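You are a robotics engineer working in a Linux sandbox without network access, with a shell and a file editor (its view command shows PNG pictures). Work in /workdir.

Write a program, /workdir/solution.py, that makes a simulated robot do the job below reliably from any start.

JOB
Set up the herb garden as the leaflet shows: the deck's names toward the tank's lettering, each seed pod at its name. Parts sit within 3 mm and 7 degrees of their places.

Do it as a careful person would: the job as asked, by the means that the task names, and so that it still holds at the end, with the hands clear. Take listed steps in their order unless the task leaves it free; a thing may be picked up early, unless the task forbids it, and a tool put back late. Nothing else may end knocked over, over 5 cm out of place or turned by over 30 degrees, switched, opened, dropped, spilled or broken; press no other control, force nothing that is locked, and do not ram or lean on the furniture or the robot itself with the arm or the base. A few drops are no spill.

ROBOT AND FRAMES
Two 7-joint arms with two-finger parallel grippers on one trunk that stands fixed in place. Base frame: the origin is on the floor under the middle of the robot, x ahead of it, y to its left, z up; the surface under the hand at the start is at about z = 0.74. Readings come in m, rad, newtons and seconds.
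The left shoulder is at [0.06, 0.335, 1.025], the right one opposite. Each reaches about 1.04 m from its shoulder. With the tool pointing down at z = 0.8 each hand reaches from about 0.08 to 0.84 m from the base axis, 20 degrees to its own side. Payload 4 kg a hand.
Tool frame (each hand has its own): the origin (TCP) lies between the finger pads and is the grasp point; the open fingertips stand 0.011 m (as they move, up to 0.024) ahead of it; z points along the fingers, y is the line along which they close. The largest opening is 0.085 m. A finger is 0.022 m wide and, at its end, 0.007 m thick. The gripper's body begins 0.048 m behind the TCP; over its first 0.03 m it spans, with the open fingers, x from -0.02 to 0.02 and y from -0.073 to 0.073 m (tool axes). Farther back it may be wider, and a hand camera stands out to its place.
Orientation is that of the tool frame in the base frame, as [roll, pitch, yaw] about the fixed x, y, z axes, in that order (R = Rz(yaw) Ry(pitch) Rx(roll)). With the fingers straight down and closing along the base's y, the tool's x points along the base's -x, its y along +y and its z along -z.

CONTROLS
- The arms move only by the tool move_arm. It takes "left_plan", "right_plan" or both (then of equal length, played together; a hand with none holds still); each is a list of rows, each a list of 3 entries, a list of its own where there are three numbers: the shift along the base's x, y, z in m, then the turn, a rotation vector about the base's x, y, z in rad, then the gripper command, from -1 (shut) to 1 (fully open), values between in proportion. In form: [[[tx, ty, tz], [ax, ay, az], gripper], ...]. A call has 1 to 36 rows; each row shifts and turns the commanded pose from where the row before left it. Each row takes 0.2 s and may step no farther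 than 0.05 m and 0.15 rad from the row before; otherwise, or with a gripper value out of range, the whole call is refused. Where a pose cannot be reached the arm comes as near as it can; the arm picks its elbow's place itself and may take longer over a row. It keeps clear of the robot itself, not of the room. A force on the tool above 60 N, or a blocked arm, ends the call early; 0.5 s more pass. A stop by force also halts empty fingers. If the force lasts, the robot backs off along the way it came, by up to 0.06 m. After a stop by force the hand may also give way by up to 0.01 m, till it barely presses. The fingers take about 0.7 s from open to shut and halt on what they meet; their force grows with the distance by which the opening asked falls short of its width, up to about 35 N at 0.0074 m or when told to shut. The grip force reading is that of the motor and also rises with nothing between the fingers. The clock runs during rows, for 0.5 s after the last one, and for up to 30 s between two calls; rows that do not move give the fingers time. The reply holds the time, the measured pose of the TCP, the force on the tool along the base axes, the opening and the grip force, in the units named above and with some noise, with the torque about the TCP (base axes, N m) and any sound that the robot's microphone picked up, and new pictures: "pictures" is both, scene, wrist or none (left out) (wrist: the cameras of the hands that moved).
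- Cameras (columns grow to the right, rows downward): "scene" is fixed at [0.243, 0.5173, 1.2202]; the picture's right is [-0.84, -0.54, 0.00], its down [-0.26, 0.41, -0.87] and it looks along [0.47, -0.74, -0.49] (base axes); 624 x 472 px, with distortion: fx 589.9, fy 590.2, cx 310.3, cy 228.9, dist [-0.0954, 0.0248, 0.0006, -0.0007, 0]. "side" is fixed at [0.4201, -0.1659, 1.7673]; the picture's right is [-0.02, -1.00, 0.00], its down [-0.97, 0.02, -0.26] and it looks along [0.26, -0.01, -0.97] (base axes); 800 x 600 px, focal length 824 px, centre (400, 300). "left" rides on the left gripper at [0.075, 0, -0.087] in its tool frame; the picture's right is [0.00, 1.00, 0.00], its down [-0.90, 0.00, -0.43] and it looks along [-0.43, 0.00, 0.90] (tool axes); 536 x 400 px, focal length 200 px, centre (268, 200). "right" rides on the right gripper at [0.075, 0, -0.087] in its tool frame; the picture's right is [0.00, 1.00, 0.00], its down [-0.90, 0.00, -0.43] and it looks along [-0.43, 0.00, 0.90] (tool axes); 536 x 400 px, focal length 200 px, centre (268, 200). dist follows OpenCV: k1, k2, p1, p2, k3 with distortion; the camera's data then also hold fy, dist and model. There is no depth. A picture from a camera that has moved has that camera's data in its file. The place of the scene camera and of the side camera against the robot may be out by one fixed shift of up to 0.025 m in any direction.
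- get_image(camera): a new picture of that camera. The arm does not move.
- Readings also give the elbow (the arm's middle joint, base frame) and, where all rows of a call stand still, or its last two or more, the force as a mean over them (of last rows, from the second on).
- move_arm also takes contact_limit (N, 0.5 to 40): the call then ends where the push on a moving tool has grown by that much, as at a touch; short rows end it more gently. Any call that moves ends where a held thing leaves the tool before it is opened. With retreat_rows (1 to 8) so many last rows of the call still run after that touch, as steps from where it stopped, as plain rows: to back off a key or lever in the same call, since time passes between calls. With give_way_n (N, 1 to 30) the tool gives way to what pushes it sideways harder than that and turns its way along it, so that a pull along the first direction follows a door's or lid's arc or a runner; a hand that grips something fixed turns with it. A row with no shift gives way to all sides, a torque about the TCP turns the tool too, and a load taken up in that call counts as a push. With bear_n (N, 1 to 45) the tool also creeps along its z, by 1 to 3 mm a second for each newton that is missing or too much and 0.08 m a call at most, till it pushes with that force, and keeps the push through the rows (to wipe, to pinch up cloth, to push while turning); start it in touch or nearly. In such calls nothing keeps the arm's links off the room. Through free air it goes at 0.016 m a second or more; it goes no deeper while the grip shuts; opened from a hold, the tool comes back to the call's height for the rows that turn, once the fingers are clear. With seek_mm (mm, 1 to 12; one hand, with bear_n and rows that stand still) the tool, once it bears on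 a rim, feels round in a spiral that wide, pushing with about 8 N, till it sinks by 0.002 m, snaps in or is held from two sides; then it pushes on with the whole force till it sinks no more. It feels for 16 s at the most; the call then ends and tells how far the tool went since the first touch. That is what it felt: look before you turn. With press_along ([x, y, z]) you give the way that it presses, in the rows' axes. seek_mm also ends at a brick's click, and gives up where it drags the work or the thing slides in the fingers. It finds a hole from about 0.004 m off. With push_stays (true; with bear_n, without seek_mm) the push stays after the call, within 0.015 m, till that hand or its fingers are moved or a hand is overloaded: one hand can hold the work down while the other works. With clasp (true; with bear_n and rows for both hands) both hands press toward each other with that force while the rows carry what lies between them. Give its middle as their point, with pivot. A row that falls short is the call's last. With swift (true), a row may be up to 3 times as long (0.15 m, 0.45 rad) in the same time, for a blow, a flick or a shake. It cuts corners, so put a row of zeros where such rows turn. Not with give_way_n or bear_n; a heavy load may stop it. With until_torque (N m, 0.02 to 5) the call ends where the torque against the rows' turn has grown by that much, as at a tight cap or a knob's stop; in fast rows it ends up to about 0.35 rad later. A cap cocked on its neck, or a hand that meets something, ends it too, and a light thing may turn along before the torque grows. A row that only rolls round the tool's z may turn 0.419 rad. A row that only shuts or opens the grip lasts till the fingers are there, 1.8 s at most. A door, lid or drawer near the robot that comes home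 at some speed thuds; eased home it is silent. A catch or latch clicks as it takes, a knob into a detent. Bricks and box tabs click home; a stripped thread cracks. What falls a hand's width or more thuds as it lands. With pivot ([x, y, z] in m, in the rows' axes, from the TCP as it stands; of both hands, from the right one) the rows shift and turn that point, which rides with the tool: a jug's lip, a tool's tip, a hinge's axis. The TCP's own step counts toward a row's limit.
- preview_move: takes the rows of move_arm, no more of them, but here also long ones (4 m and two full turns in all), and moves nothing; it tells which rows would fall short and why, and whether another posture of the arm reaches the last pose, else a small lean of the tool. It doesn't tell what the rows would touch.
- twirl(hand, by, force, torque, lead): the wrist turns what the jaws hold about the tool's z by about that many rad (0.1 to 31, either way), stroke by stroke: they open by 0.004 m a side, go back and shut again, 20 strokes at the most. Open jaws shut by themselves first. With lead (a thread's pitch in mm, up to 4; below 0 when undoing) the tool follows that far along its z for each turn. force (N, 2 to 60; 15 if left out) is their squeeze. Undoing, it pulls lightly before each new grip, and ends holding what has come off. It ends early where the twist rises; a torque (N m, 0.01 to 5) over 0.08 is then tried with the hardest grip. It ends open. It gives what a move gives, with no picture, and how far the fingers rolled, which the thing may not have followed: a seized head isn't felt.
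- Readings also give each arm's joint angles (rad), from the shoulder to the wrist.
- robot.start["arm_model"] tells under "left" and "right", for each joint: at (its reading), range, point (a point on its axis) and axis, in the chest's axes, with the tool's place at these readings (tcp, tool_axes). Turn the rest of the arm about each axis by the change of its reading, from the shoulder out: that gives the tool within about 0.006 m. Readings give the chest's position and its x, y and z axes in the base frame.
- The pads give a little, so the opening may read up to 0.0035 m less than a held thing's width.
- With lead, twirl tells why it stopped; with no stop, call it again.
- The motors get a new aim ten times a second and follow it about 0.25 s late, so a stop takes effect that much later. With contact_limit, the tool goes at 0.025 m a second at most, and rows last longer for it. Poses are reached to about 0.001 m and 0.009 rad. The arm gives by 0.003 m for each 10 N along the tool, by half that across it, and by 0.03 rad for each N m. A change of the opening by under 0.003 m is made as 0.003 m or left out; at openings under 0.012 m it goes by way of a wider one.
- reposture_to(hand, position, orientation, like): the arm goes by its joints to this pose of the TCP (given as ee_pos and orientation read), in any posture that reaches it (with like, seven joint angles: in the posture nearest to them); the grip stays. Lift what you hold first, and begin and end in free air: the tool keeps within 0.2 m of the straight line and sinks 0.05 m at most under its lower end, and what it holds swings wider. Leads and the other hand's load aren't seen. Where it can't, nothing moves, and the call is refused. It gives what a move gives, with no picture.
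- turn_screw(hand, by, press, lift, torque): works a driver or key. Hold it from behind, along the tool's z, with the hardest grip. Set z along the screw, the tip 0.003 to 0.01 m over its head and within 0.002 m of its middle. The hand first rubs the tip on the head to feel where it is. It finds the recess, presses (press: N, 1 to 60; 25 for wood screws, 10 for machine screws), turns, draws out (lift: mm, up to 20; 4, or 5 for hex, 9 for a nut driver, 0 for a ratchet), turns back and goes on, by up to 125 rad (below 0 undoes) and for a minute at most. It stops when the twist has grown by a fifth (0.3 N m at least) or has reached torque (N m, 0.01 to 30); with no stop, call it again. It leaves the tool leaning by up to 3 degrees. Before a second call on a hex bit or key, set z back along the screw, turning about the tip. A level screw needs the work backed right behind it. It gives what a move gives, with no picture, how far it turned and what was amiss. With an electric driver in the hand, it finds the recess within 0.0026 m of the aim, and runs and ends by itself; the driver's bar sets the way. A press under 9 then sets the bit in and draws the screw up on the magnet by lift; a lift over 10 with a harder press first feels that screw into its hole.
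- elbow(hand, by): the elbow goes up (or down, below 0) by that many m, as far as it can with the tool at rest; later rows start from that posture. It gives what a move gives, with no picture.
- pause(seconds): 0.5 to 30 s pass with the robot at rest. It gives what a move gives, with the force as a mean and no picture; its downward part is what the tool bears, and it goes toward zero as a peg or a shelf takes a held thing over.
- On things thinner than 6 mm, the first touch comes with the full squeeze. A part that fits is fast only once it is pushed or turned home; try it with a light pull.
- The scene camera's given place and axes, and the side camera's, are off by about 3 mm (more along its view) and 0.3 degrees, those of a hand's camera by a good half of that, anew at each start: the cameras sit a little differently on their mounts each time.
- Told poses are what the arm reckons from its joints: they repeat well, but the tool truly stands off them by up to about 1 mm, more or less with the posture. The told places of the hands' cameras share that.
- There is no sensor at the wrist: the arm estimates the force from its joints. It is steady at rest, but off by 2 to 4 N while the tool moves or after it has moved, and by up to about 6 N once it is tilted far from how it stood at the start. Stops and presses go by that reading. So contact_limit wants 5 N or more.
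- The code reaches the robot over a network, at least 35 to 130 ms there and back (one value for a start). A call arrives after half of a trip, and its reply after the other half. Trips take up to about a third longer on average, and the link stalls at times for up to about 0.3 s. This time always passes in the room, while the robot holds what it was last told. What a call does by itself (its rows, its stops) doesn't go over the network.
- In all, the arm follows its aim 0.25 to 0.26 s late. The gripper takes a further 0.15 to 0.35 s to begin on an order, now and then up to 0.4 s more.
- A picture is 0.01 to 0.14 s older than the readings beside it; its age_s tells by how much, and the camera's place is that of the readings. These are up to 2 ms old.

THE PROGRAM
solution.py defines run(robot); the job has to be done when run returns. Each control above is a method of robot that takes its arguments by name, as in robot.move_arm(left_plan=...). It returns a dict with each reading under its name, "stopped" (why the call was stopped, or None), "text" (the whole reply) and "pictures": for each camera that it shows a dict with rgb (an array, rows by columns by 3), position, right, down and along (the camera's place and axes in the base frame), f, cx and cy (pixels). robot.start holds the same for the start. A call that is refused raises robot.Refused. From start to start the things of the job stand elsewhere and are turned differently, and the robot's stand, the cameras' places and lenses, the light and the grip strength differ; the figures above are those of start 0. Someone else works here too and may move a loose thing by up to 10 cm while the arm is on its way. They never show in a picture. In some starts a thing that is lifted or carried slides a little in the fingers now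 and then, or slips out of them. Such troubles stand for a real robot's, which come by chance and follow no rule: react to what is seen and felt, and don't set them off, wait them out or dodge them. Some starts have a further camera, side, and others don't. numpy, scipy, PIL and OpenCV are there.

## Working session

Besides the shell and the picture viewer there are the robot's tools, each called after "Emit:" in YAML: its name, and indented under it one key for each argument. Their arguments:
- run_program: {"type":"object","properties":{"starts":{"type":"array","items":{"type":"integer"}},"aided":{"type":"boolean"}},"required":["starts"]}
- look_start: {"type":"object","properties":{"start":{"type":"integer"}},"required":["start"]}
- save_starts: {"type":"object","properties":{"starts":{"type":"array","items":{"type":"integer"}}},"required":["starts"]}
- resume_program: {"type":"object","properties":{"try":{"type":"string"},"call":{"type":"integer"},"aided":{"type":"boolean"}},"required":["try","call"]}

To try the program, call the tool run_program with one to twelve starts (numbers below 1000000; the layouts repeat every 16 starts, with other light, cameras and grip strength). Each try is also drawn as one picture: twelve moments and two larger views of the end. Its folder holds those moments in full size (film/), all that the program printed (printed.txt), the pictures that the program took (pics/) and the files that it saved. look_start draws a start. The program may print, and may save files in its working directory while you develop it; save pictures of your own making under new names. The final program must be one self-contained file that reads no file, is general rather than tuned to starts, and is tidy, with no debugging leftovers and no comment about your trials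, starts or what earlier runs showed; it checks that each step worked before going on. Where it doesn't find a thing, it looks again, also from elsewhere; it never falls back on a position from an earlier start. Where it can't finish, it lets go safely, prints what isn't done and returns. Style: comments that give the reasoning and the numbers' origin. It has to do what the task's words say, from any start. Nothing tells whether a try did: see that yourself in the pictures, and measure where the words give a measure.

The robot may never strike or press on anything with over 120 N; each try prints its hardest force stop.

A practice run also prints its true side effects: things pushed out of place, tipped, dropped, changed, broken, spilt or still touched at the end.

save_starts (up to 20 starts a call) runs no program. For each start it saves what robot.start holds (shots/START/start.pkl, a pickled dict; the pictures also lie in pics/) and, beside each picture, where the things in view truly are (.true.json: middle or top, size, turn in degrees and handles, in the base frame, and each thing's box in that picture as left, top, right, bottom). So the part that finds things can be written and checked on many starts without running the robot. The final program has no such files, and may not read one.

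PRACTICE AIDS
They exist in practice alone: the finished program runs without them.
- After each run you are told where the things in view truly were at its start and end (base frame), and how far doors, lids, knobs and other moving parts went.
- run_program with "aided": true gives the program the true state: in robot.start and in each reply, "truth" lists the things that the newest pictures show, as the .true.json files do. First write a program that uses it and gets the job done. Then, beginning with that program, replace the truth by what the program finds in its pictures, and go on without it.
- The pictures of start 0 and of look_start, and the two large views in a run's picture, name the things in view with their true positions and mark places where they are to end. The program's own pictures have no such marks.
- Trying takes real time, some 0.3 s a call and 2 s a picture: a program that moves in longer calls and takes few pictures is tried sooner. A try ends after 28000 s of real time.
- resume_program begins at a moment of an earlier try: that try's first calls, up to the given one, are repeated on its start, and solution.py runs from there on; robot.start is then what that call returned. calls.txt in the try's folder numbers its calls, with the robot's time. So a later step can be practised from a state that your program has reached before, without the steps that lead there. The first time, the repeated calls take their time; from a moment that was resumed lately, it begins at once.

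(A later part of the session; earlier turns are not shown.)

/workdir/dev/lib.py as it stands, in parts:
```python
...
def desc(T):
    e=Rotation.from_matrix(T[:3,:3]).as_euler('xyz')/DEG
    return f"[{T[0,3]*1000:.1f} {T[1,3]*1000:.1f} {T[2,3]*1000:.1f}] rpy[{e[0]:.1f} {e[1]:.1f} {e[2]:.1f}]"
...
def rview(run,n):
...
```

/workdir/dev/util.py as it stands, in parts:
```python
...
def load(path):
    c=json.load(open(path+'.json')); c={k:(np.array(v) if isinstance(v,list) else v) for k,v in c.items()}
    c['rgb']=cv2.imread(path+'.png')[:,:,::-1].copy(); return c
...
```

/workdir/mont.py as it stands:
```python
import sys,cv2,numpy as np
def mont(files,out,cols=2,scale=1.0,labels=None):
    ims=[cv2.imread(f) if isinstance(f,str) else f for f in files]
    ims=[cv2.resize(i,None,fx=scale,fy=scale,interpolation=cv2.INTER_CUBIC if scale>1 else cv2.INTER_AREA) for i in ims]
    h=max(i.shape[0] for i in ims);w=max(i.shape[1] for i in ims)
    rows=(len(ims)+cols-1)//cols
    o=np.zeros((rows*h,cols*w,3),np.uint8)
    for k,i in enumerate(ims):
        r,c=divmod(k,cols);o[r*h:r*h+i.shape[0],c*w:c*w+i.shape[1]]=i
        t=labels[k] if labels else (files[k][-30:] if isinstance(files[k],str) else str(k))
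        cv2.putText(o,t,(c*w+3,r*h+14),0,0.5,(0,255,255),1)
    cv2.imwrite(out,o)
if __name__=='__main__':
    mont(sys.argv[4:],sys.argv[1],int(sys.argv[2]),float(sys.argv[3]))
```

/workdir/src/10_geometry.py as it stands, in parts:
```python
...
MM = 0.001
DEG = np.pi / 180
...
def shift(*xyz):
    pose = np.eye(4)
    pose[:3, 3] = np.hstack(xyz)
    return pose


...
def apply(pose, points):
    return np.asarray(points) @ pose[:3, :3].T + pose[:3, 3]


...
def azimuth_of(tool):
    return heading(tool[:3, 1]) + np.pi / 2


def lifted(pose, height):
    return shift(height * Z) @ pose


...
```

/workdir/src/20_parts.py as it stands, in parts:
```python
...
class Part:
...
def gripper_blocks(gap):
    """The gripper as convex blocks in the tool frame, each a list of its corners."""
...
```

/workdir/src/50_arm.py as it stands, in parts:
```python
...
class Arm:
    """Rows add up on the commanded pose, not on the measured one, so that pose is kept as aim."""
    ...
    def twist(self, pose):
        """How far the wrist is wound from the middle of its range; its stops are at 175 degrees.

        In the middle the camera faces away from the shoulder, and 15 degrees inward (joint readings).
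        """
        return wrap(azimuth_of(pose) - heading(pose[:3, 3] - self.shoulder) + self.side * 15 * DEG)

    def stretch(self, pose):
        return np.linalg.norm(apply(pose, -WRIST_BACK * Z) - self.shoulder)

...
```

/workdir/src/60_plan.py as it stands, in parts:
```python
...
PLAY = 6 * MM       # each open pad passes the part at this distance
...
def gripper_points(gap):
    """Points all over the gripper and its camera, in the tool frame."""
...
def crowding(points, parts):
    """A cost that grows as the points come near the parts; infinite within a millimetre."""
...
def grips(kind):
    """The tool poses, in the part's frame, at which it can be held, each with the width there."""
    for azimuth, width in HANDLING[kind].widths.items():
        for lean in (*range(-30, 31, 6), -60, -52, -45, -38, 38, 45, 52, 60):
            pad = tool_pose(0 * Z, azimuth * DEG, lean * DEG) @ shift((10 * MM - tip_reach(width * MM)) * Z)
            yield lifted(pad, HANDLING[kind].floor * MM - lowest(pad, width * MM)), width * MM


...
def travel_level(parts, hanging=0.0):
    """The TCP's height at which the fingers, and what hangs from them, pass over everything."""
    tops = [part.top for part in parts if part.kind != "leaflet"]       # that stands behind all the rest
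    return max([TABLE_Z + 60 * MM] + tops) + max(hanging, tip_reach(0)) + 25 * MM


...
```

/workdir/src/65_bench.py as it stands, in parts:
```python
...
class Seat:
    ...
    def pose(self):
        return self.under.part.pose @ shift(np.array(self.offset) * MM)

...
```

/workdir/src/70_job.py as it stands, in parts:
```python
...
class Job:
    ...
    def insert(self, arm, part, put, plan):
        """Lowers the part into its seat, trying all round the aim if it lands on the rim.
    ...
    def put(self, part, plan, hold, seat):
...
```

```bash
cd /workdir && cat dev/hooks.py dev/lib.py lg.sh /tmp/m1.py; ls runs
```

```text
# ======== development hooks (not part of the final program)
import pickle, time as _time
np.set_printoptions(precision=1, suppress=True, linewidth=200)
DEV = dict(n=0, truth=None)
PUSH = True
import re
def note(*a): print(re.sub(r'stopped in row (\d+) \(\w+ hand\): the force on the tool changed by as much as was asked; the commanded pose now lies on the row.s line, as far along as the tool got',r'TOUCH\1',' '.join(map(str,a))))
def desc(T):
    e=Rotation.from_matrix(T[:3,:3]).as_euler('xyz')/DEG
    return f"[{T[0,3]*1000:.1f} {T[1,3]*1000:.1f} {T[2,3]*1000:.1f} | {e[0]:.1f} {e[1]:.1f} {e[2]:.1f}]"
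def dpose(a,b,short=False):
    return f"{(b[:3,3]-a[:3,3])*1000}{rotation_between(a,b)/DEG}".replace('  ',' ')
def tdesc(arm,T): return f"az {azimuth_of(T)/DEG%360:.0f} lean {np.arcsin(T[2,0])/DEG:.0f} tw {arm.twist(T)/DEG:.0f} st {arm.stretch(T):.3f}"
def sounds(arm): return [l for l in arm.reply['text'].split('\n') if 'sound' in l]
def tkind(t):
    n=t['name'].split(); return n[0] if n[1]=='pod' else n[1]
def vs(part,tool=None):
    T=[t for t in DEV['truth'] or [] if tkind(t)==part.kind]
    if not T: return desc(part.pose)
    c=part.shape.corners; mid=apply(part.pose,(c.min(0)+c.max(0))/2)
    t=min(T,key=lambda t:np.linalg.norm(mid-t['centre']))
    tilt=np.degrees(np.arccos(np.clip(part.pose[2,2],-1,1))); e=mid-t['centre']
    if tool is not None and (np.linalg.norm(e)>2.6*MM or abs(t['tilt']-tilt)>2.5 and abs(180-t['tilt']-tilt)>2.5):
        return f"SLIDE tool {-tool[:3,:3].T@e*1000} tilt {tilt:.1f}/{t['tilt']}"
    return f"<{e*1000} yaw {heading(part.pose[:3,0])/DEG:.1f}/{t['yaw']:.0f} tilt {tilt:.1f}/{t['tilt']} z {t['foot_top_z'][0]}>".replace('  ',' ')
def push(arm,part):
    if not PUSH or part.kind not in('pump','deck','post','hood'): return
    p=arm.pose; arm.play([arm.row()]*10,bear_n=28,press_along=[0,0,-1]); arm.aim=arm.pose
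    note(' PUSH',dpose(p,arm.pose),arm.force,vs(part)); arm.move(p)
_read=Arm.read
def _read2(self,reply):
    _read(self,reply)
    if reply.get('truth'): DEV['truth']=reply['truth']
    if reply.get('stopped') or 'short' in reply['text'] or sounds(self): note('   !',self.name,reply['time_s'],reply.get('stopped'),[l for l in reply['text'].split('\n') if 'short' in l or 'sound' in l])
Arm.read=_read2
_look=Arm.look
def _look2(self):
    v=_look(self); v.n=DEV['n']; pic=self.reply['pictures'][self.name]; job=DEV.get('job')
    d=dict(pic); d['rgb']=cv2.imencode('.png',pic['rgb'])[1]
    d.update(tool=self.pose,gap=self.gap,hand=self.name,truth=self.reply.get('truth'),tag='',mount=self.mount,gains=self.gains,held=self.held_gap,time=self.reply['time_s'],
             parts=[(p.kind,p.pose) for p in job.bench.parts],lost=[(p.kind,p.pose) for p in job.bench.lost],seats=[(s.kind,s.part.pose if s.part else None) for s in job.bench.seats])
    pickle.dump(d,open(f"v{DEV['n']:03d}.pkl",'wb')); print(f"  (v{DEV['n']:03d})",end=''); DEV['n']+=1
    return v
Arm.look=_look2
_init=Job.__init__
def _init2(self,robot): _init(self,robot); DEV['job']=self
Job.__init__=_init2
_run=run
def run(robot):
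    try: _run(robot)
    finally: print('-'*1500)
import sys,glob,json,os,pickle
sys.path.insert(0,'/workdir/dev'); sys.path.insert(0,'/workdir')
for _f in sorted(glob.glob('/workdir/src/[0-9]*.py')): exec(compile(open(_f).read(),_f,'exec'),globals())
from util import load
from mont import mont
np.set_printoptions(precision=4, suppress=True, linewidth=170)
_CAM=np.array([[0,1,0],[-0.903,0,-0.4296],[-0.4296,0,0.903]])
def tool_of(c):
    A=unit(np.array([c[k] for k in('right','down','along')]))
    R=Rotation.from_matrix(A.T@np.linalg.inv(_CAM.T)).as_matrix()
    T=np.eye(4);T[:3,:3]=R;T[:3,3]=c['position']-R@np.array([0.0748,0,-0.0877]); return T
def lview(path,gap=0.0852,mount=np.eye(4)):
    c=load(path); v=View(c,gap,mount); v.path=path; return v
def flat(x,y,yaw,z=0.74): return shift(x,y,z)@turn(yaw*DEG*Z)
def desc(T):
    e=Rotation.from_matrix(T[:3,:3]).as_euler('xyz')/DEG
    return f"[{T[0,3]*1000:.1f} {T[1,3]*1000:.1f} {T[2,3]*1000:.1f}] rpy[{e[0]:.1f} {e[1]:.1f} {e[2]:.1f}]"
def draw(view,items,scale=4,pad=14,others=(),full=False,gamma=0.8):
    im=cv2.resize((255*(view.rgb[:,:,::-1]/255)**gamma).astype(np.uint8),None,fx=scale,fy=scale,interpolation=cv2.INTER_CUBIC)
    allp=[]
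    for shape,pose in items:
        for g in visible_edges(shape,pose,view,others):
            paint,P,O=g[:3]
            off,n,s=find_edges(view,paint,P,O,2); q=view.project(P); allp.append(q)
            for a,o,k in zip(q,off,s):
                cv2.circle(im,tuple(np.round((a+0.5)*scale-0.5).astype(int)),1,(0,255,0) if k>0.2 and abs(o)<1 else (0,0,255) if k>0.2 else (255,0,255),-1)
    if allp and not full:
        q=np.vstack(allp); lo=np.maximum(q.min(0)-pad,0).astype(int)*scale; hi=(q.max(0)+pad).astype(int)*scale
        im=im[lo[1]:hi[1],lo[0]:hi[0]]
    return im
def pload(f):
    d=pickle.load(open(f,'rb')); d['rgb']=cv2.imdecode(d['rgb'],1); return d
def pview(f,mount=np.eye(4)):
    d=pload(f); v=View(d,d['gap'],mount); v.d=d; v.path=os.path.basename(f); return v
_G={}
def gains_of(run,hand):
    if (run,hand) not in _G:
        f=f"/workdir/shots/{run.split('start')[1]}/start.pkl"
        _G[run,hand]=View(pickle.load(open(f,'rb'))['pictures'][hand],OPEN).balance()
    return _G[run,hand]
def survey_views(run,n=8):
    V=[rview(run,i) for i in range(n)]; M={}
    import re
    for h,t,e in re.findall(r'mount (\w+) \[(.*?) \| (.*?)\]',open(f'/workdir/runs/{run}/printed.txt').read()):
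        M[h]=shift(np.array(t.split(),float)*MM)@turn(np.array(e.split(),float)*DEG)
    for v in V: v.remount(M[v.d['hand']])
    return V
def rview(run,n):
    d=pload(f'/workdir/runs/{run}/v{n:03d}.pkl'); v=View(d,d['gap'],d['mount'],d['gains'] if 'gains' in d else gains_of(run,d['hand'])); v.d=d; v.path=f'v{n:03d}'
    v.parts=[Part(*p[:2]) for p in d['parts']]; return v
def crop(v,c=(268,230),r=(90,80),s=3):
    im=v.rgb[max(0,c[1]-r[1]):c[1]+r[1],max(0,c[0]-r[0]):c[0]+r[0],::-1]
    return cv2.resize((255*(im/255)**0.8).astype(np.uint8),None,fx=s,fy=s,interpolation=cv2.INTER_CUBIC)
#!/bin/bash
# short log of a run: lg.sh RUN [regex]
grep -v '^-*$' runs/$1/printed.txt | grep -E "${2:-^==|DOUBT|SLIDE|SETBACK|^The|^Not|^Stop|search|down [1-9]|PUSH|short:|Error|left the|thud|mount|leaflet}" | sed 's/  */ /g; s/(v[0-9]*) (v[0-9]*) (v/(v/g' | cut -c1-${W:-150}
import sys; sys.path.insert(0,'/workdir/dev')
from lib import *
os.chdir('/workdir')
run=sys.argv[1]; ns=[int(a) for a in sys.argv[3:]]
mont([rview(run,n).rgb[:,:,::-1].astype(np.uint8) for n in ns],'v/m.png',int(sys.argv[2]),1.0,[str(n) for n in ns])
002_start0
003_start0
003_start1
004_start0
006_start0
007_start0
008_start1
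008_start2
008_start3
008_start4
008_start5
008_start6
009_start5
010_start1
011_start5
012_start7
012_start8
```

```bash
cd /workdir && grep -v '^-*$' runs/012_start7/printed.txt | sed 's/  */ /g' | awk '/== post/{f=1} f' | grep -v 'would fall' | cut -c1-170 | head -90
```

```text
== post left cost 4.6 az 260 lean 38 tw -70 st 0.564 -> az 179 lean -52 tw -128 st 0.678 259.2
 (v109) refit post m0.86 n94 [ 0.1 -1.6 -0. ][ 0. -0. -0.2] <[ 0.2 -0.9 -0. ] yaw 170.0/-10 tilt 90.0/90 z 0.74>
 (v110) refit post m0.84 n94 [-0.2 0.8 -0. ][ 0. -0. 0.1] <[-0.1 -0.2 -0. ] yaw 170.1/-10 tilt 90.0/90 z 0.74>
 gap 0.022 39.9
 (v111) held post m0.98 n76 [-0.4 0.3 2.1][-0.1 -0.8 0.3] <[-0.2 -0.8 -0.9] yaw 169.9/-10 tilt 89.3/90 z 0.981> was <[-0.1 0.1 -0.1] yaw 170.2/-10 tilt 90.0/90 z 0.981>
 (v112) held post m0.94 n76 [ 3. -0. 4.4][ 0. -0.4 -0. ] <[ 1.6 1. -0.7] yaw 88.6/-91 tilt 0.7/1 z 0.861> was SLIDE tool [ 3.8 -1. 2.3] tilt 0.6/1
 refit deck m0.00 n0 [0. 0. 0.][0. 0. 0.] <[ 0.5 -1.1 0.5] yaw -91.1/-91 tilt 0.0/0 z 0.793>
 refit tank m0.96 n32 [-0.5 1.4 -0. ][-0. 0. 0.7] <[-0.2 -0.4 -0. ] yaw -90.5/-91 tilt 0.0/0 z 0.74>
 (v113) held post m0.88 n75 [2.4 0. 0.3][-0. 0.8 0. ] <[-0. 0.4 1.8] yaw 89.4/-91 tilt 0.8/0 z 0.803> was SLIDE tool [ 3.1 -0.4 2.4] tilt 0.1/0
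 refit deck m0.74 n46 [ 0. 0.6 -0. ][ 0. 0. -0.8] <[0.1 0.8 0.5] yaw -91.2/-91 tilt 0.0/0 z 0.793>
 refit tank m0.91 n27 [-0.3 0. -0. ][-0. 0. 0.3] <[-0.4 0. -0. ] yaw -91.0/-91 tilt 0.0/0 z 0.74>
 ! left 787.1 TOUCH22 []
 down 0 short 0 [-0. -0.1 3.9][ 0.1 -0.3 -0. ] <[ 0.1 0. -0.2] yaw 89.0/-91 tilt 0.1/0 z 0.765>
 PUSH [ 2.8 -1. -1.4][-0.3 -2. -0. ] [-4.8 1.2 26.9] <[-1. 1.4 42. ] yaw 89.4/-91 tilt 0.1/1 z 0.765>
 (v114) refit post m0.87 n79 [ 0.8 -0.1 -0. ][-0. 0. 0.] <[ 0.4 0.9 -0. ] yaw 89.0/-91 tilt 0.0/0 z 0.765>
 search post m0.94 n97 seated <[ 0.9 0.4 -2.2] yaw -92.8/-91 tilt 0.8/0 z 0.765>
== hood right cost 1.6 az 265 lean 12 tw -80 st 0.563 -> az 359 lean 12 tw -28 st 0.681 805.2
 (v117) refit hood m0.83 n421 [-0.8 0.2 -0. ][ 0. -0. -0.1] [563.6 -632.8 740.0 | -0.0 0.0 174.9]
 (v118) refit hood m0.91 n188 [-0.1 0.3 -0. ][ 0. -0. -0.] [563.5 -632.4 740.0 | -0.0 0.0 174.9]
 gap 0.0317 39.6
 (v119) held hood m0.97 n128 [-0.7 0.1 -0.1][-0. -0.5 -0.1] [563.6 -632.7 949.7 | -0.3 0.2 175.0] was [563.6 -633.4 949.7 | 0.2 0.2 174.9]
 (v120) held hood m0.72 n148 [ 0.9 -0.1 0.3][ 0.1 3.3 -0.1] [758.9 -187.8 949.2 | 3.1 0.5 -90.9] was [758.0 -187.9 949.3 | -0.2 0.4 -91.0]
 refit deck m0.86 n103 [ 1. -2.1 -0. ][-0. 0. -0.1] <[ 0.8 -1.2 0.5] yaw -91.0/-91 tilt 0.0/0 z 0.793>
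 (v121) held hood m0.82 n148 [-0.1 -0. -0.1][ 0.1 0.2 -0. ] [757.4 -189.6 931.8 | -0.2 0.5 -91.4] was [757.5 -189.6 931.7 | -0.4 0.5 -91.5]
 refit deck m0.84 n108 [-0.2 0.1 -0. ][-0. 0. -0.1] <[ 0.7 -1.2 0.5] yaw -91.1/-91 tilt 0.0/0 z 0.793>
 down 0 short 0 [0.1 0.5 0.3][ 0.2 -0.1 0.1] [756.9 -189.6 901.5 | -3.3 0.4 -91.8]
 PUSH [ 2. 0.7 -0.8][ 0.1 -1. -0. ] [-5.6 1.9 27.1] [757.4 -189.6 931.8 | -0.2 0.5 -91.4]
 (v122) refit hood m0.56 n233 [-2.9 0.8 -0. ][0. 0. 0.4] [754.2 -188.7 901.0 | -0.2 0.6 -91.2]
 (v123) (v124) (v125) DOUBT dome m0.17 n108 <[ 0.5 -0.9 0.5] yaw 43.9/-47 tilt 0.0/0 z 0.804>
 DOUBT dome m0.19 n108 <[-0.1 -1.3 0.5] yaw -76.1/-113 tilt 0.0/0 z 0.804>
 DOUBT dome m0.19 n108 <[ 0.2 -1.4 0.5] yaw -91.1/-67 tilt 0.0/0 z 0.804>
 DOUBT dome m0.23 n94 <[ 0.2 -1.1 0.5] yaw 103.8/-70 tilt 0.0/0 z 0.804>
 search dome m0.76 n37 <[195.6 208.2 -60.1] yaw 179.8/-47 tilt 90.0/0 z 0.804>
 search dome m0.87 n76 <[198.3 -25.8 -65. ] yaw -178.5/-67 tilt 86.4/0 z 0.804>
 search dome m0.83 n22 seated <[283.1 -32.7 -60.1] yaw 23.4/-67 tilt 90.0/0 z 0.804>
 search dome m0.83 n22 seated <[283.1 -32.7 -60.1] yaw 23.4/-67 tilt 90.0/0 z 0.804>
 search hood m0.89 n1514 seated [754.5 -188.7 901.7 | 2.8 0.0 -91.1]
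 (v126) (v127) search dome m1.00 n19 seated <[-43.4 -21.9 -60.1] yaw -89.7/-70 tilt 90.0/0 z 0.804>
 search dome m1.00 n19 seated <[-43.4 -21.9 -60.1] yaw -89.7/-70 tilt 90.0/0 z 0.804>
 (v128) (v129) search dome m0.92 n20 seated <[-52.6 8.6 -60.1] yaw -94.3/-113 tilt 90.0/0 z 0.804>
 search dome m0.94 n31 seated <[ 0.1 -0.5 1.4] yaw 73.9/-70 tilt 1.1/0 z 0.804>
 (v130) (v131) (v132) (v133) (v134) (v135) (v136) (v137) DOUBT basil m0.00 n31 <[ 1.1 -0.9 -0.1] yaw 74.0/-72 tilt 0.0/0 z 0.78>
 search basil m0.39 n21 seated <[-33.9 -13.4 -52.5] yaw 59.7/-72 tilt 90.0/0 z 0.78>
 search dome m0.97 n47 seated <[-0.1 0.8 0.4] yaw 73.9/-67 tilt 3.0/0 z 0.804>
 (v138) (v139) (v140) (v141) (v142) (v143) (v144) (v145) search basil m0.27 n24 seated <[-33.9 -10.3 -48.5] yaw 59.5/-72 tilt 90.0/0 z 0.78>
The basil doesn't show well; it was felt to go home and is nowhere else.
Not in place: dome, dome
```

```bash
cd /workdir && grep -v '^-*$' runs/012_start8/printed.txt | sed 's/  */ /g' | awk '/== post/{f=1} f' | cut -c1-220 | head -40; tail -5 runs/012_start8/calls.txt | cut -c1-300
```

```text
== post right cost 5.4 az 99 lean 45 tw 47 st 0.526 -> az 194 lean -45 tw 164 st 0.504 730.6
 (v106) refit post m0.86 n94 [-2.2 0.5 -0. ][-0. -0. 0.3] <[-2. 1. -0.] yaw 9.2/9 tilt 90.0/90 z 0.74>
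 (v107) refit post m0.89 n94 [ 1.5 -0.6 -0. ][-0. -0. -0.4] <[-1. 0.3 -0. ] yaw 8.8/9 tilt 90.0/90 z 0.74>
 gap 0.0218 22.8
 (v108) held post m0.95 n73 [-1.1 0.2 1.3][-0. -0.4 -0.1] <[-0.6 -0.1 -0.3] yaw 8.5/9 tilt 89.5/90 z 0.981> was <[-0.8 -0.3 0.9] yaw 8.5/9 tilt 89.9/90 z 0.981>
 (v109) held post m0.97 n75 [-1. -0.3 2.7][ 0.1 -0.7 -0.1] <[ 0.3 0.6 -1.4] yaw 103.4/103 tilt 0.7/180 z 0.864> was <[-1.3 0.3 -0.2] yaw 103.3/103 tilt 0.2/180 z 0.864>
 refit deck m0.96 n53 [-0.9 -0.3 -0. ][-0. 0. -0.1] <[-1.4 0.4 0.5] yaw -76.4/-76 tilt 0.0/0 z 0.793>
 refit tank m1.00 n46 [-0.3 -0.3 -0. ][ 0. 0. -0.2] <[-1.4 0.2 -0. ] yaw -76.8/-76 tilt 0.0/0 z 0.74>
 (v110) held post m0.93 n75 [-1. 0.1 2.6][-0. -0.6 -0. ] <[ 0.8 0.9 -1.4] yaw 103.3/103 tilt 0.6/180 z 0.807> was <[-0.9 0.4 -0.3] yaw 103.3/103 tilt 0.1/180 z 0.807>
 refit deck m0.89 n49 [ 0.4 -0.1 -0. ][-0. 0. 0.2] <[-1.4 -0.1 0.5] yaw -76.5/-76 tilt 0.0/0 z 0.793>
 refit tank m1.00 n28 [-0.1 -0.2 -0. ][-0. 0. -0.1] <[-1.2 -0.1 -0. ] yaw -76.7/-76 tilt 0.0/0 z 0.74>
 down 0 short 0 [ 0.4 0.7 -0.5][ 0.1 -0.1 -0. ] <[-1.4 -0.1 -0.1] yaw 103.3/103 tilt 0.1/180 z 0.765>
 PUSH [ 2.7 1. -18.3][-0. -2. 0.2] [-1.2 0.5 18.1] <[-1.9 -0.6 41.7] yaw 103.3/103 tilt 0.1/179 z 0.765>
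 (v111) refit post m0.66 n79 [1.5 0.4 0. ][ 0. 0. -0.1] <[-0.1 0.3 -0. ] yaw 103.2/104 tilt 0.0/180 z 0.765>
 (v112) (v113) (v114) search post m0.78 n172 seated <[-0.6 -0.2 -0.8] yaw -71.6/104 tilt 0.1/180 z 0.765>
Not in place: hood
598 793.6 s move_arm
599 793.7 s preview_move
600 795.6 s move_arm
601 796.3 s move_arm
602 799.5 s move_arm
```

```bash
cd /workdir && cat > /tmp/p1.py <<'E'
import sys; sys.path.insert(0,'/workdir/dev')
from lib import *
os.chdir('/workdir')
run=sys.argv[1]; n=int(sys.argv[2]); kind=sys.argv[3]
v=rview(run,n)
st=pickle.load(open(f"shots/{run.split('start')[1]}/start.pkl",'rb'))
class R: start=st
arms=[Arm(R,'right'),Arm(R,'left')]
parts=v.parts+[Part(*p) for p in v.d['lost']]
for p in parts: print(p.kind,desc(p.pose))
post=[p for p in parts if p.kind=='post'][0]
hood=[p for p in parts if p.kind=='hood'][0]
target=post.pose@shift(0,0,0.136)
print(desc(target))
others=[p for p in parts if p is not hood]
for arm in arms:
  for grip,width in grips('hood'):
    body=np.vstack([gripper_points(width + 2 * PLAY), *gripper_blocks(width + 2 * MM)[:2]])
    level=travel_level(others,grip[2,3])
    pick=hood.pose@grip; put=target@grip
    print(arm.name,f"az {azimuth_of(grip)/DEG:.0f} lean {np.arcsin(grip[2,0])/DEG:.0f}", f"pick st {arm.stretch(pick):.3f} {arm.stretch(lifted(pick,level-pick[2,3])):.3f} tw {arm.twist(pick)/DEG:.0f} cr {crowding(apply(pick,body),others):.1f}", f"put st {arm.stretch(put):.3f} {arm.stretch(lifted(put,level-put[2,3])):.3f} tw {arm.twist(put)/DEG:.0f} cr {crowding(apply(lifted(put,.004),body),others):.1f}") if abs(np.arcsin(grip[2,0]))<0.6 and round(np.arcsin(grip[2,0])/DEG)%12==0 else None
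E
python /tmp/p1.py 012_start8 114 hood
```

```text
tank [699.0 -168.1 740.0] rpy[-0.0 -0.0 -76.7]
pump [700.3 -168.2 744.0] rpy[-0.0 -0.0 -76.8]
basket [679.0 -70.8 776.0] rpy[-0.0 -0.0 -46.5]
basket [713.8 -203.9 776.0] rpy[-0.0 0.0 88.4]
basket [726.0 -261.0 776.0] rpy[0.0 0.0 133.4]
basket [694.7 -128.2 776.0] rpy[-0.0 0.0 88.5]
basil [679.8 -71.8 780.0] rpy[0.0 0.0 148.5]
dill [694.8 -128.1 780.0] rpy[-0.0 0.0 88.5]
chive [714.4 -203.5 780.0] rpy[-0.0 0.0 88.4]
thyme [725.7 -261.4 780.0] rpy[-0.0 0.0 73.4]
dome [725.3 -262.0 804.0] rpy[0.0 0.0 118.3]
dome [695.7 -128.3 804.0] rpy[-0.0 0.0 88.5]
dome [714.6 -204.5 804.0] rpy[0.0 0.0 103.4]
hood [679.3 -620.5 740.0] rpy[-0.0 -0.0 160.4]
leaflet [902.5 -104.2 744.5] rpy[-29.0 -0.0 -88.1]
deck [698.5 -168.3 793.0] rpy[-0.0 -0.0 -76.5]
dome [679.5 -70.9 804.0] rpy[0.0 0.0 148.5]
post [767.9 -151.7 765.0] rpy[0.0 0.0 103.2]
[767.9 -151.7 901.0] rpy[0.0 0.0 103.2]
right az 90 lean -24 pick st 0.708 0.747 tw -99 cr 0.0 put st 0.631 0.647 tw 164 cr 0.8
right az 90 lean -12 pick st 0.694 0.739 tw -100 cr 0.0 put st 0.698 0.714 tw 164 cr 0.7
right az 90 lean 0 pick st 0.686 0.733 tw -100 cr 0.0 put st 0.764 0.779 tw 164 cr 0.5
right az 90 lean 12 pick st 0.683 0.728 tw -100 cr 0.0 put st 0.827 0.841 tw 164 cr 0.7
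right az 90 lean 24 pick st 0.685 0.725 tw -100 cr 0.0 put st 0.885 0.897 tw 164 cr 0.8
right az -90 lean -24 pick st 0.685 0.725 tw 80 cr 0.0 put st 0.885 0.897 tw -16 cr 0.8
right az -90 lean -12 pick st 0.683 0.728 tw 80 cr 0.0 put st 0.827 0.841 tw -16 cr 0.7
right az -90 lean 0 pick st 0.686 0.733 tw 80 cr 0.0 put st 0.764 0.779 tw -16 cr 0.5
right az -90 lean 12 pick st 0.694 0.739 tw 80 cr 0.0 put st 0.698 0.714 tw -16 cr 0.7
right az -90 lean 24 pick st 0.708 0.747 tw 81 cr 0.0 put st 0.631 0.647 tw -16 cr 0.8
left az 90 lean -24 pick st 1.224 1.247 tw -37 cr 0.0 put st 0.800 0.813 tw -117 cr 0.8
left az 90 lean -12 pick st 1.182 1.209 tw -37 cr 0.0 put st 0.842 0.856 tw -117 cr 0.7
left az 90 lean 0 pick st 1.140 1.169 tw -38 cr 0.0 put st 0.886 0.899 tw -117 cr 0.5
left az 90 lean 12 pick st 1.100 1.129 tw -38 cr 0.0 put st 0.930 0.942 tw -117 cr 0.7
left az 90 lean 24 pick st 1.064 1.091 tw -38 cr 0.0 put st 0.972 0.982 tw -118 cr 0.8
left az -90 lean -24 pick st 1.064 1.091 tw 142 cr 0.0 put st 0.972 0.982 tw 62 cr 0.8
left az -90 lean -12 pick st 1.100 1.129 tw 142 cr 0.0 put st 0.930 0.942 tw 63 cr 0.7
left az -90 lean 0 pick st 1.140 1.169 tw 142 cr 0.0 put st 0.886 0.899 tw 63 cr 0.5
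left az -90 lean 12 pick st 1.182 1.209 tw 143 cr 0.0 put st 0.842 0.856 tw 63 cr 0.7
left az -90 lean 24 pick st 1.224 1.247 tw 143 cr 0.0 put st 0.800 0.813 tw 63 cr 0.8
```

View /workdir/runs/012_start7/film.png

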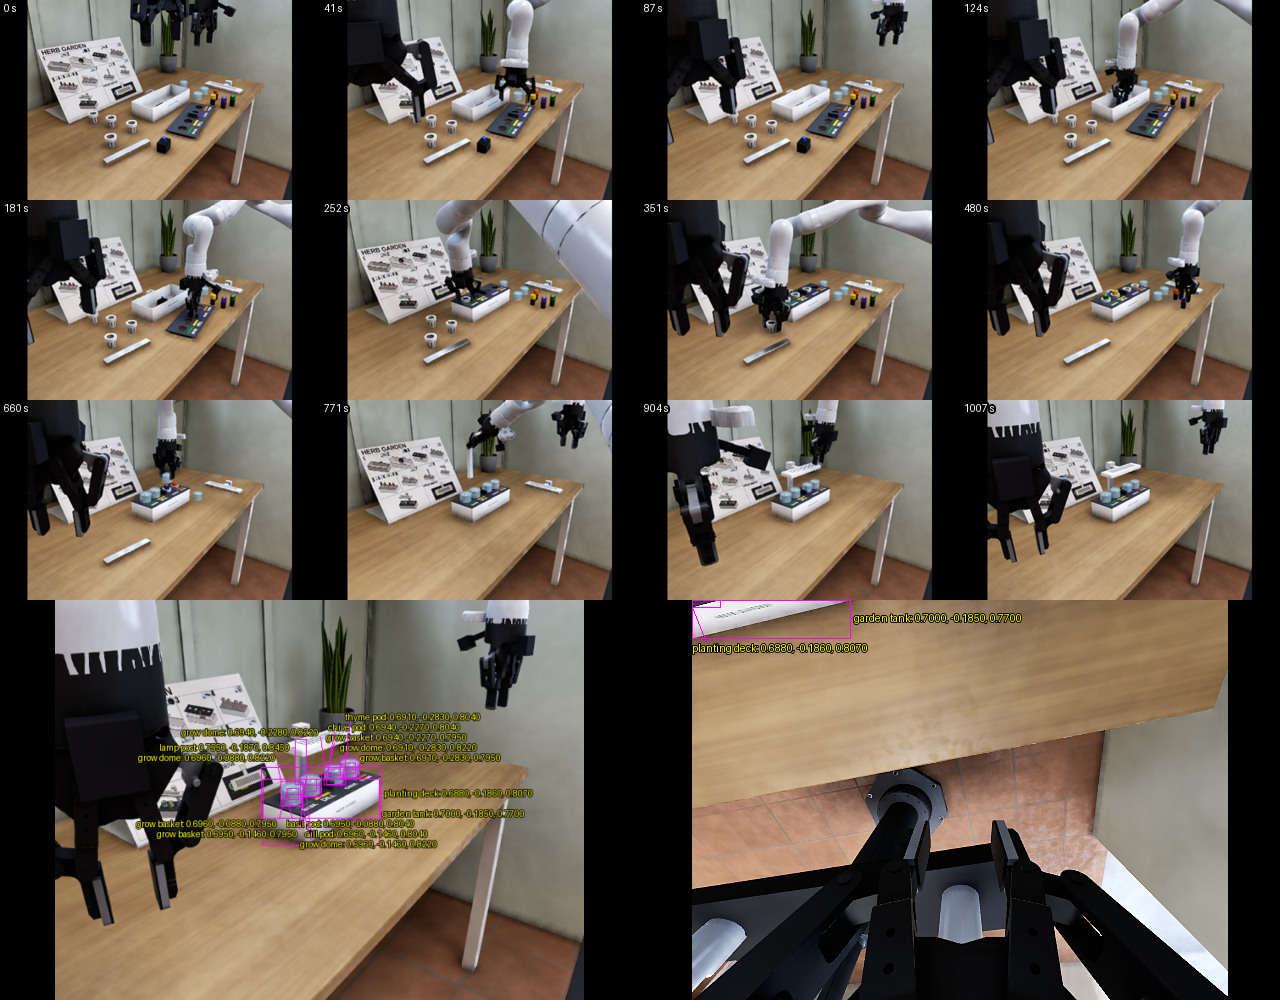

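```bash
cd /workdir && python - <<'E'
import pickle,numpy as np
np.set_printoptions(precision=3,suppress=True,linewidth=170)
s=pickle.load(open('shots/8/start.pkl','rb'))
for h in('left','right'):
    m=s['arm_model'][h]; print(h)
    for k in m: print(k,np.array(m[k]).tolist() if k in('range',) else np.round(np.array(m[k]),3).tolist())
E
grep -h -c 'would fall' runs/012_start*/printed.txt; grep -v '^-*$' runs/012_start8/printed.txt | sed 's/  */ /g' | grep -E '^==|would fall|SETBACK|^The' | cut -c1-200 | uniq -c | head -50
```

```text
left
at [-0.011, 0.17, -0.423, 1.523, 0.069, 1.464, 2.727]
range [[-3.05433, 3.05433], [-2.19911, 2.19911], [-3.05433, 3.05433], [0.03491, 2.53073], [-3.05433, 3.05433], [-2.04204, 2.04204], [-3.05433, 3.05433]]
point [[0.06, 0.33, -0.128], [0.06, 0.335, 0.0], [0.095, 0.342, 0.207], [0.128, 0.337, 0.415], [0.316, 0.247, 0.393], [0.412, 0.205, 0.382], [0.412, 0.205, 0.215]]
axis [[0.0, 0.0, -1.0], [-0.011, 1.0, 0.0], [0.169, 0.002, 0.986], [0.394, 0.916, -0.069], [0.91, -0.4, -0.107], [0.402, 0.916, -0.0], [-0.0, -0.0, -1.0]]
3
23
      1 == pump right cost 1.0 az 354 lean 6 tw -64 st 0.532 -> az 14 lean 6 tw -16 st 0.633 56.1
      1 == deck right cost 0.1 az 359 lean -0 tw -37 st 0.468 -> az 14 lean -0 tw -16 st 0.672 130.2
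      1 The deck: the fingers met something.
      1  SETBACK <[-0.7 0.2 0.5] yaw -91.5/-91 tilt 0.0/0 z 0.74>
      1 == deck right cost 1.2 az 179 lean 0 tw 143 st 0.467 -> az 194 lean 0 tw 164 st 0.672 155.6
      3 right hand would fall short: row 2, 3, 4 (row 2: joint 4 at its end (1 is at the shoulder); short by 0.026 m and 0.349 rad; another posture of the arm reaches the last pose)
      3 right hand would fall short: row 2, 3 (row 2: joint 4 at its end (1 is at the shoulder); short by 0.025 m and 0.384 rad; another posture of the arm reaches the last pose)
      2 right hand would fall short: row 2, 3, 4 (row 2: joint 4 at its end (1 is at the shoulder); short by 0.026 m and 0.349 rad; another posture of the arm reaches the last pose)
      3 right hand would fall short: row 2, 3 (row 2: joint 4 at its end (1 is at the shoulder); short by 0.025 m and 0.384 rad; another posture of the arm reaches the last pose)
      1 right hand would fall short: row 2, 3, 4 (row 2: joint 4 at its end (1 is at the shoulder); short by 0.026 m and 0.349 rad; another posture of the arm reaches the last pose)
      1 right hand would fall short: row 2, 3 (row 2: joint 4 at its end (1 is at the shoulder); short by 0.025 m and 0.384 rad; another posture of the arm reaches the last pose)
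      1 right hand would fall short: row 2, 3, 4 (row 2: joint 4 at its end (1 is at the shoulder); short by 0.026 m and 0.349 rad; another posture of the arm reaches the last pose)
      2 right hand would fall short: row 2, 3 (row 2: joint 4 at its end (1 is at the shoulder); short by 0.025 m and 0.384 rad; another posture of the arm reaches the last pose)
      1 right hand would fall short: row 2, 3, 4 (row 2: joint 4 at its end (1 is at the shoulder); short by 0.026 m and 0.349 rad; another posture of the arm reaches the last pose)
      2 right hand would fall short: row 2, 3 (row 2: joint 4 at its end (1 is at the shoulder); short by 0.025 m and 0.384 rad; another posture of the arm reaches the last pose)
      1 right hand would fall short: row 2, 3, 4 (row 2: joint 4 at its end (1 is at the shoulder); short by 0.026 m and 0.349 rad; another posture of the arm reaches the last pose)
      1 == basket left cost 3.8 az 330 lean 24 tw 8 st 0.668 -> az 314 lean 24 tw 2 st 0.622 82.7
      1 == basket right cost 5.2 az 30 lean 30 tw -6 st 0.689 -> az 89 lean 30 tw 56 st 0.640 200.7
      1 == basket right cost 3.6 az 75 lean 18 tw 18 st 0.670 -> az 89 lean 18 tw 63 st 0.662 287.0
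      1 == basket right cost 3.1 az 165 lean -12 tw 116 st 0.673 -> az 134 lean -12 tw 112 st 0.644 329.7
      1 == basil right cost 2.6 az 120 lean -6 tw 118 st 0.399 -> az 149 lean -6 tw 111 st 0.669 373.4
      1 == dill right cost 2.7 az 75 lean 6 tw 62 st 0.479 -> az 89 lean 6 tw 56 st 0.671 415.8
      1 == chive right cost 2.6 az 75 lean 6 tw 62 st 0.426 -> az 88 lean 6 tw 62 st 0.673 459.8
      1 == thyme right cost 2.6 az 60 lean 6 tw 56 st 0.598 -> az 74 lean 6 tw 52 st 0.672 500.5
      1 == dome right cost 0.9 az 45 lean 12 tw 39 st 0.672 -> az 74 lean 12 tw 36 st 0.646 541.3
      1 The dome: the fingers met something.
      1  SETBACK <[-0.1 0.9 0.5] yaw 45.0/-57 tilt 0.0/0 z 0.74>
      1 == dome right cost 0.8 az 120 lean -12 tw 114 st 0.669 -> az 149 lean -12 tw 110 st 0.650 573.9
      1 == dome right cost 0.7 az 60 lean 6 tw 48 st 0.669 -> az 89 lean 6 tw 56 st 0.671 610.2
      1 == dome right cost 0.6 az 75 lean 0 tw 73 st 0.544 -> az 104 lean -0 tw 77 st 0.680 649.5
      1 == dome right cost 0.6 az 105 lean -6 tw 93 st 0.534 -> az 119 lean -6 tw 97 st 0.673 688.5
      1 right hand would fall short: row 2, 3, 4, 5, 6, 7 (row 2: joint 6 at its end (1 is at the shoulder); short by 0.011 m and 0.122 rad; another posture of the arm reaches the last pose)
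      1 right hand would fall short: row 3, 4, 5, 6 (row 3: joint 6 at its end (1 is at the shoulder); short by 0.086 m and 0.873 rad; another posture of the arm reaches the last pose)
      1 right hand would fall short: row 2, 3, 4, 5, 6, 7, 8 (row 2: joint 4, 6 at its end (1 is at the shoulder); short by 0.02 m and 0.227 rad; another posture of the arm reaches the last pose)
      1 == post right cost 5.4 az 99 lean 45 tw 47 st 0.526 -> az 194 lean -45 tw 164 st 0.504 730.6Traceback (most recent call last):
    return bound(*args, **kwds)
numpy._core._exceptions._UFuncOutputCastingError: Cannot cast ufunc 'multiply' output from dtype('float64') to dtype('bool') with casting rule 'same_kind'

During handling of the above exception, another exception occurred:

Traceback (most recent call last):
  File "<stdin>", line 6, in <module>
numpy._core._exceptions._UFuncOutputCastingError: Cannot cast ufunc 'multiply' output from dtype('float64') to dtype('bool') with casting rule 'same_kind'
```

```bash
cd /workdir && for r in 012_start7 012_start8; do grep -v '^-*$' runs/$r/printed.txt | sed 's/  */ /g' | grep -B3 -E 'met something' | cut -c1-170; done; grep -n -E '^ *(6[0-9]|7[0-9]|8[0-9]|9[0-9]|1[0-2][0-9]) ' runs/012_start8/calls.txt | head -5; head -5 runs/012_start8/calls.txt
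```

```text
== deck right cost 0.3 az 10 lean 0 tw -24 st 0.502 -> az 359 lean 0 tw -29 st 0.656 145.5
 (v023) refit deck m0.98 n411 [ 0.4 -1.5 -0. ][-0. -0. 0.1] <[ 0. -0.7 0.5] yaw -79.5/-80 tilt 0.0/0 z 0.74>
 ! right 155.5 TOUCH8 []
The deck: the fingers met something.
--
== dome right cost 0.4 az 255 lean 0 tw -117 st 0.558 -> az 269 lean 0 tw -111 st 0.647 680.3
 (v099) refit dome m1.00 n36 [ 0.2 -0.1 -0. ][-0. 0. -0.] <[ 1. -1.3 0.5] yaw -105.0/-83 tilt 0.0/0 z 0.74>
 ! right 691.6 TOUCH12 []
The dome: the fingers met something.
== deck right cost 0.1 az 359 lean -0 tw -37 st 0.468 -> az 14 lean -0 tw -16 st 0.672 130.2
 (v020) refit deck m0.99 n403 [-0.9 -0.2 -0. ][-0. 0. -0.1] <[-0.7 0.2 0.5] yaw -91.5/-91 tilt 0.0/0 z 0.74>
 ! right 138.7 TOUCH7 []
The deck: the fingers met something.
--
== dome right cost 0.9 az 45 lean 12 tw 39 st 0.672 -> az 74 lean 12 tw 36 st 0.646 541.3
 (v078) refit dome m1.00 n36 [ 0.1 0.4 -0. ][ 0. -0. -0.] <[-0.1 0.9 0.5] yaw 45.0/-57 tilt 0.0/0 z 0.74>
 ! right 552.6 TOUCH11 []
The dome: the fingers met something.
60:60 100.8 s move_arm
61:61 101.6 s move_arm
62:62 104.9 s move_arm
63:63 106.4 s move_arm
64:64 107.3 s move_arm
1 3.2 s move_arm
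2 3.3 s preview_move
3 9.2 s move_arm
4 10.0 s move_arm
5 10.2 s preview_move
```

```bash
cd /workdir && grep -v '^-*$' runs/012_start8/printed.txt | sed 's/  */ /g' | awk '/== basket left/{f=1} /== dill/{f=0} f' | cut -c1-190 | head -70
```

```text
== basket left cost 3.8 az 330 lean 24 tw 8 st 0.668 -> az 314 lean 24 tw 2 st 0.622 82.7
 (v030) refit basket m0.97 n72 [ 0.7 0.3 -0. ][0. 0. 0.] <[0. 0.1 0.1] yaw -30.0/-86 tilt 0.0/0 z 0.74>
 (v031) refit basket m0.97 n72 [ 0.2 -0.2 -0. ][-0. 0. 0.] <[ 0.2 -0.1 0.1] yaw -30.0/-86 tilt 0.0/0 z 0.74>
 gap 0.0359 22.8
 (v032) held basket m0.93 n60 [-0.8 0.2 -0.4][-0.1 -0.6 -0. ] <[ 0.7 0.6 -0.3] yaw -30.0/-86 tilt 0.6/0 z 0.848> was <[ 1.4 0.4 -0.4] yaw -30.0/-86 tilt 0.1/0 z 0.848>
 (v033) held basket m0.91 n60 [-1.1 0.2 -0.4][-0.1 -0.8 -0. ] <[-0.3 0.5 0. ] yaw -46.5/-103 tilt 0.7/0 z 0.848> was <[0.4 0.1 0.1] yaw -46.4/-103 tilt 0.1/0 z 0.848>
 refit deck m0.87 n332 [ 1.1 -0.2 0. ][-0. -0. -0.] <[0.1 0.1 0.5] yaw -76.4/-76 tilt 0.0/0 z 0.793>
 (v034) held basket m0.92 n60 [-1. 0.2 -0.4][-0.1 -0.8 -0. ] <[-0. 0.8 0.3] yaw -46.5/-103 tilt 1.4/1 z 0.811> was <[0.7 0.3 0.3] yaw -46.4/-103 tilt 0.6/1 z 0.811>
 refit deck m0.80 n309 [ 0.1 0.1 -0. ][ 0. -0. 0.] <[0.1 0.1 0.5] yaw -76.4/-76 tilt 0.0/0 z 0.793>
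 down 0 short 3 [ 0.1 -0.1 2.5][-0.3 0.2 0.1] <[ 0.6 0.2 -2.8] yaw -46.4/-103 tilt 0.2/1 z 0.779>
 (v035) refit basket m1.00 n72 [-0.7 0.6 0. ][ 0. 0. -0.] <[0.2 0.4 0.1] yaw -46.4/-104 tilt 0.0/0 z 0.776>
== basket right cost 5.2 az 30 lean 30 tw -6 st 0.689 -> az 89 lean 30 tw 56 st 0.640 200.7
 (v036) refit basket m0.98 n72 [-0.3 0.1 -0. ][-0. -0. -0.] <[-1.2 0. 0.1] yaw 30.0/-88 tilt 0.0/0 z 0.74>
 (v037) refit basket m0.99 n72 [ 0. 0.2 -0. ][ 0. -0. 0.] <[-1.2 0.2 0.1] yaw 30.0/-88 tilt 0.0/0 z 0.74>
 gap 0.0359 22.4
 (v038) held basket m0.91 n60 [0.5 0.4 1. ][-0.1 0.4 -0. ] <[-0.4 0.2 -1.1] yaw 29.8/-89 tilt 0.5/0 z 0.826> was <[-1.2 0.1 -0.4] yaw 29.8/-89 tilt 0.1/0 z 0.826>
 (v039) held basket m0.90 n60 [0.5 0.3 1. ][-0.1 0.4 -0. ] <[-0.7 0.7 -0.6] yaw 88.2/-30 tilt 1.0/1 z 0.826> was <[-1. -0.1 0. ] yaw 88.3/-30 tilt 0.6/1 z 0.826>
 refit deck m0.95 n132 [-1.2 -0.1 -0. ][-0. 0. 0.] <[-1. 0.1 0.5] yaw -76.4/-76 tilt 0.0/0 z 0.793>
 (v040) held basket m0.90 n60 [0.5 0.4 1. ][-0.1 0.5 -0. ] <[-0.6 0.7 -0.6] yaw 88.5/-30 tilt 0.7/0 z 0.811> was <[-1. -0.1 0. ] yaw 88.5/-30 tilt 0.2/0 z 0.811>
 refit deck m1.00 n126 [ 0.2 0.2 -0. ][-0. -0. -0.1] <[-0.9 0.2 0.5] yaw -76.5/-76 tilt 0.0/0 z 0.793>
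 down 0 short 3 [ 0.4 -0.5 2.3][ 0.2 -0.2 -0.1] <[-1.4 0.3 -3.1] yaw 88.6/-30 tilt 0.2/0 z 0.779>
 (v041) refit basket m0.94 n72 [ 0.6 -0.1 -0. ][0. 0. 0.] <[-0.8 0.4 0.1] yaw 88.6/-31 tilt 0.0/0 z 0.776>
== basket right cost 3.6 az 75 lean 18 tw 18 st 0.670 -> az 89 lean 18 tw 63 st 0.662 287.0
 (v042) refit basket m1.00 n72 [-1.3 0.2 0. ][-0. 0. -0.] <[-1.3 0.1 0.1] yaw 75.0/-114 tilt 0.0/0 z 0.74>
 (v043) refit basket m0.94 n72 [ 0.1 0.3 -0. ][-0. 0. -0.] <[-1.1 0.4 0.1] yaw 75.0/-114 tilt 0.0/0 z 0.74>
 gap 0.0367 22.9
 (v044) held basket m0.93 n60 [0.5 0.3 0.3][-0.1 -0.4 -0. ] <[-1.3 0.8 0.5] yaw 75.0/-114 tilt 0.6/0 z 0.826> was <[-1.7 0.2 0.7] yaw 75.0/-114 tilt 0.4/0 z 0.826>
 (v045) held basket m0.80 n60 [ 0.9 0.2 -0. ][-0.1 -0.2 -0. ] <[-1. 0.9 0.6] yaw 88.2/-101 tilt 0.7/1 z 0.825> was <[-1.2 -0. 0.2] yaw 88.2/-101 tilt 0.8/1 z 0.825>
 refit deck m0.86 n255 [-0.1 0.2 -0. ][-0. 0. 0.] <[-0.9 0.4 0.5] yaw -76.4/-76 tilt 0.0/0 z 0.793>
 (v046) held basket m0.78 n60 [0.7 0.3 0.2][-0.1 -0.2 -0. ] <[-0.9 0.8 0.5] yaw 88.7/-100 tilt 0.5/0 z 0.81> was <[-1.2 0. 0.4] yaw 88.7/-100 tilt 0.4/0 z 0.81>
 refit deck m0.85 n225 [ 0.2 0.1 -0. ][-0. -0. 0.] <[-0.8 0.6 0.5] yaw -76.4/-76 tilt 0.0/0 z 0.793>
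 down 0 short 4 [0.2 0.2 4.3][0. 0.2 0.1] <[-0.5 0.1 -4.7] yaw 88.5/-100 tilt 0.0/0 z 0.78>
 (v047) refit basket m1.00 n72 [ 0.7 -0.4 -0. ][-0. 0. -0.] <[-0.8 0.7 0.1] yaw 88.5/-99 tilt 0.0/0 z 0.776>
== basket right cost 3.1 az 165 lean -12 tw 116 st 0.673 -> az 134 lean -12 tw 112 st 0.644 329.7
 (v048) refit basket m0.84 n72 [-2.7 0.4 -0. ][ 0. -0. -0.] <[-2.3 0.8 0.1] yaw 165.0/-112 tilt 0.0/0 z 0.74>
 (v049) refit basket m0.75 n72 [-0.9 0.5 -0. ][-0. 0. -0.] <[-3.1 1.4 0.1] yaw 165.0/-112 tilt 0.0/0 z 0.74>
 gap 0.0363 22.8
 (v050) held basket m0.69 n58 [-2. 0.3 0.2][-0. -2. -0.] <[-1.9 0.7 -0.1] yaw 165.2/-112 tilt 2.0/0 z 0.826> was SLIDE tool [-3.4 0.1 0.4] tilt 0.1/0
 (v051) held basket m0.81 n58 [-1.3 0.3 0. ][-0.1 -1.2 0. ] <[-1.5 2.1 0.4] yaw 133.4/-144 tilt 0.7/1 z 0.826> was SLIDE tool [-3.4 -0.1 0.9] tilt 0.6/1
 refit deck m0.89 n158 [ 0.2 0.3 -0. ][0. 0. 0.] <[-0.6 0.8 0.5] yaw -76.4/-76 tilt 0.0/0 z 0.793>
 (v052) held basket m0.78 n58 [-1.7 0.3 0.2][-0.1 -1.7 -0. ] <[-1.1 1.6 -0.1] yaw 133.7/-144 tilt 1.6/0 z 0.81> was SLIDE tool [-3.1 0. 0.4] tilt 0.1/0
 refit deck m0.81 n145 [-0. -0.4 -0. ][ 0. 0. -0.] <[-0.6 0.4 0.5] yaw -76.4/-76 tilt 0.0/0 z 0.793>
 down 0 short 3 [-0.4 1. 3. ][-0.2 -0.2 -0.3] <[-1.9 1.8 -3. ] yaw 133.6/-144 tilt 0.2/1 z 0.779>
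 (v053) refit basket m0.87 n72 [-0.6 0.5 -0. ][-0. -0. 0.] <[-1.3 2.1 0.1] yaw 133.6/-142 tilt 0.0/0 z 0.776>
== basil right cost 2.6 az 120 lean -6 tw 118 st 0.399 -> az 149 lean -6 tw 111 st 0.669 373.4
 (v054) refit basil m0.98 n78 [ 0. -0.1 0. ][0. 0. 0.] <[ 0. 0.9 -0.1] yaw 120.0/-94 tilt 0.0/0 z 0.74>
 (v055) refit basil m0.95 n82 [0.3 0. 0. ][ 0. 0. -0.] <[ 0.3 0.9 -0.1] yaw 120.0/-94 tilt 0.0/0 z 0.74>
 gap 0.0226 23.0
 (v056) held basil m0.88 n58 [ 0.3 -0. 0.5][ 0.1 1. -0. ] <[ 0.1 0.5 -0.1] yaw 119.9/-94 tilt 1.1/1 z 0.825> was <[-0. 0.7 0.4] yaw 119.9/-94 tilt 0.3/1 z 0.825>
 (v057) held basil m0.92 n58 [0.3 0. 0.6][ 0.1 1.1 -0. ] <[-1.3 -0. -1.4] yaw 148.5/-65 tilt 1.6/0 z 0.825> was <[-1.6 0.1 -0.7] yaw 148.5/-65 tilt 0.5/0 z 0.825>
 refit deck m0.95 n240 [-0.8 -0.3 0. ][-0. 0. -0.1] <[-1.4 0.1 0.5] yaw -76.5/-76 tilt 0.0/0 z 0.793>
 refit basket m0.85 n52 [-1.6 0.6 -0. ][-0. -0. 0.] <[-2.8 0.9 0.1] yaw -46.5/-104 tilt 0.0/0 z 0.776>
 (v058) held basil m0.91 n58 [-0.6 0. 0.6][ 0.1 -0.1 -0. ] <[-0.9 0.3 -0.5] yaw 148.5/-65 tilt 0.1/1 z 0.821> was <[-1.5 0.6 0. ] yaw 148.5/-65 tilt 0.0/1 z 0.821>
 refit deck m0.98 n239 [0.2 0.5 0. ][-0. 0. 0.] <[-1.2 0.6 0.5] yaw -76.5/-76 tilt 0.0/0 z 0.793>
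 refit basket m0.76 n51 [-0.1 0.5 0. ][-0. -0. 0.] <[-2.6 0.9 0.1] yaw -46.4/-106 tilt 0.0/0 z 0.776>
 down 0 short 3 [-0.2 -0.1 2.6][ 0. -0. 0.] <[-1.8 2. -2.7] yaw 148.6/-65 tilt 0.0/4 z 0.782>
 (v059) refit basil m0.93 n30 [ 0.7 -1. 0. ][ 0. -0. 0.] <[-1.9 1. -0.1] yaw 148.6/-65 tilt 0.0/0 z 0.78>
```

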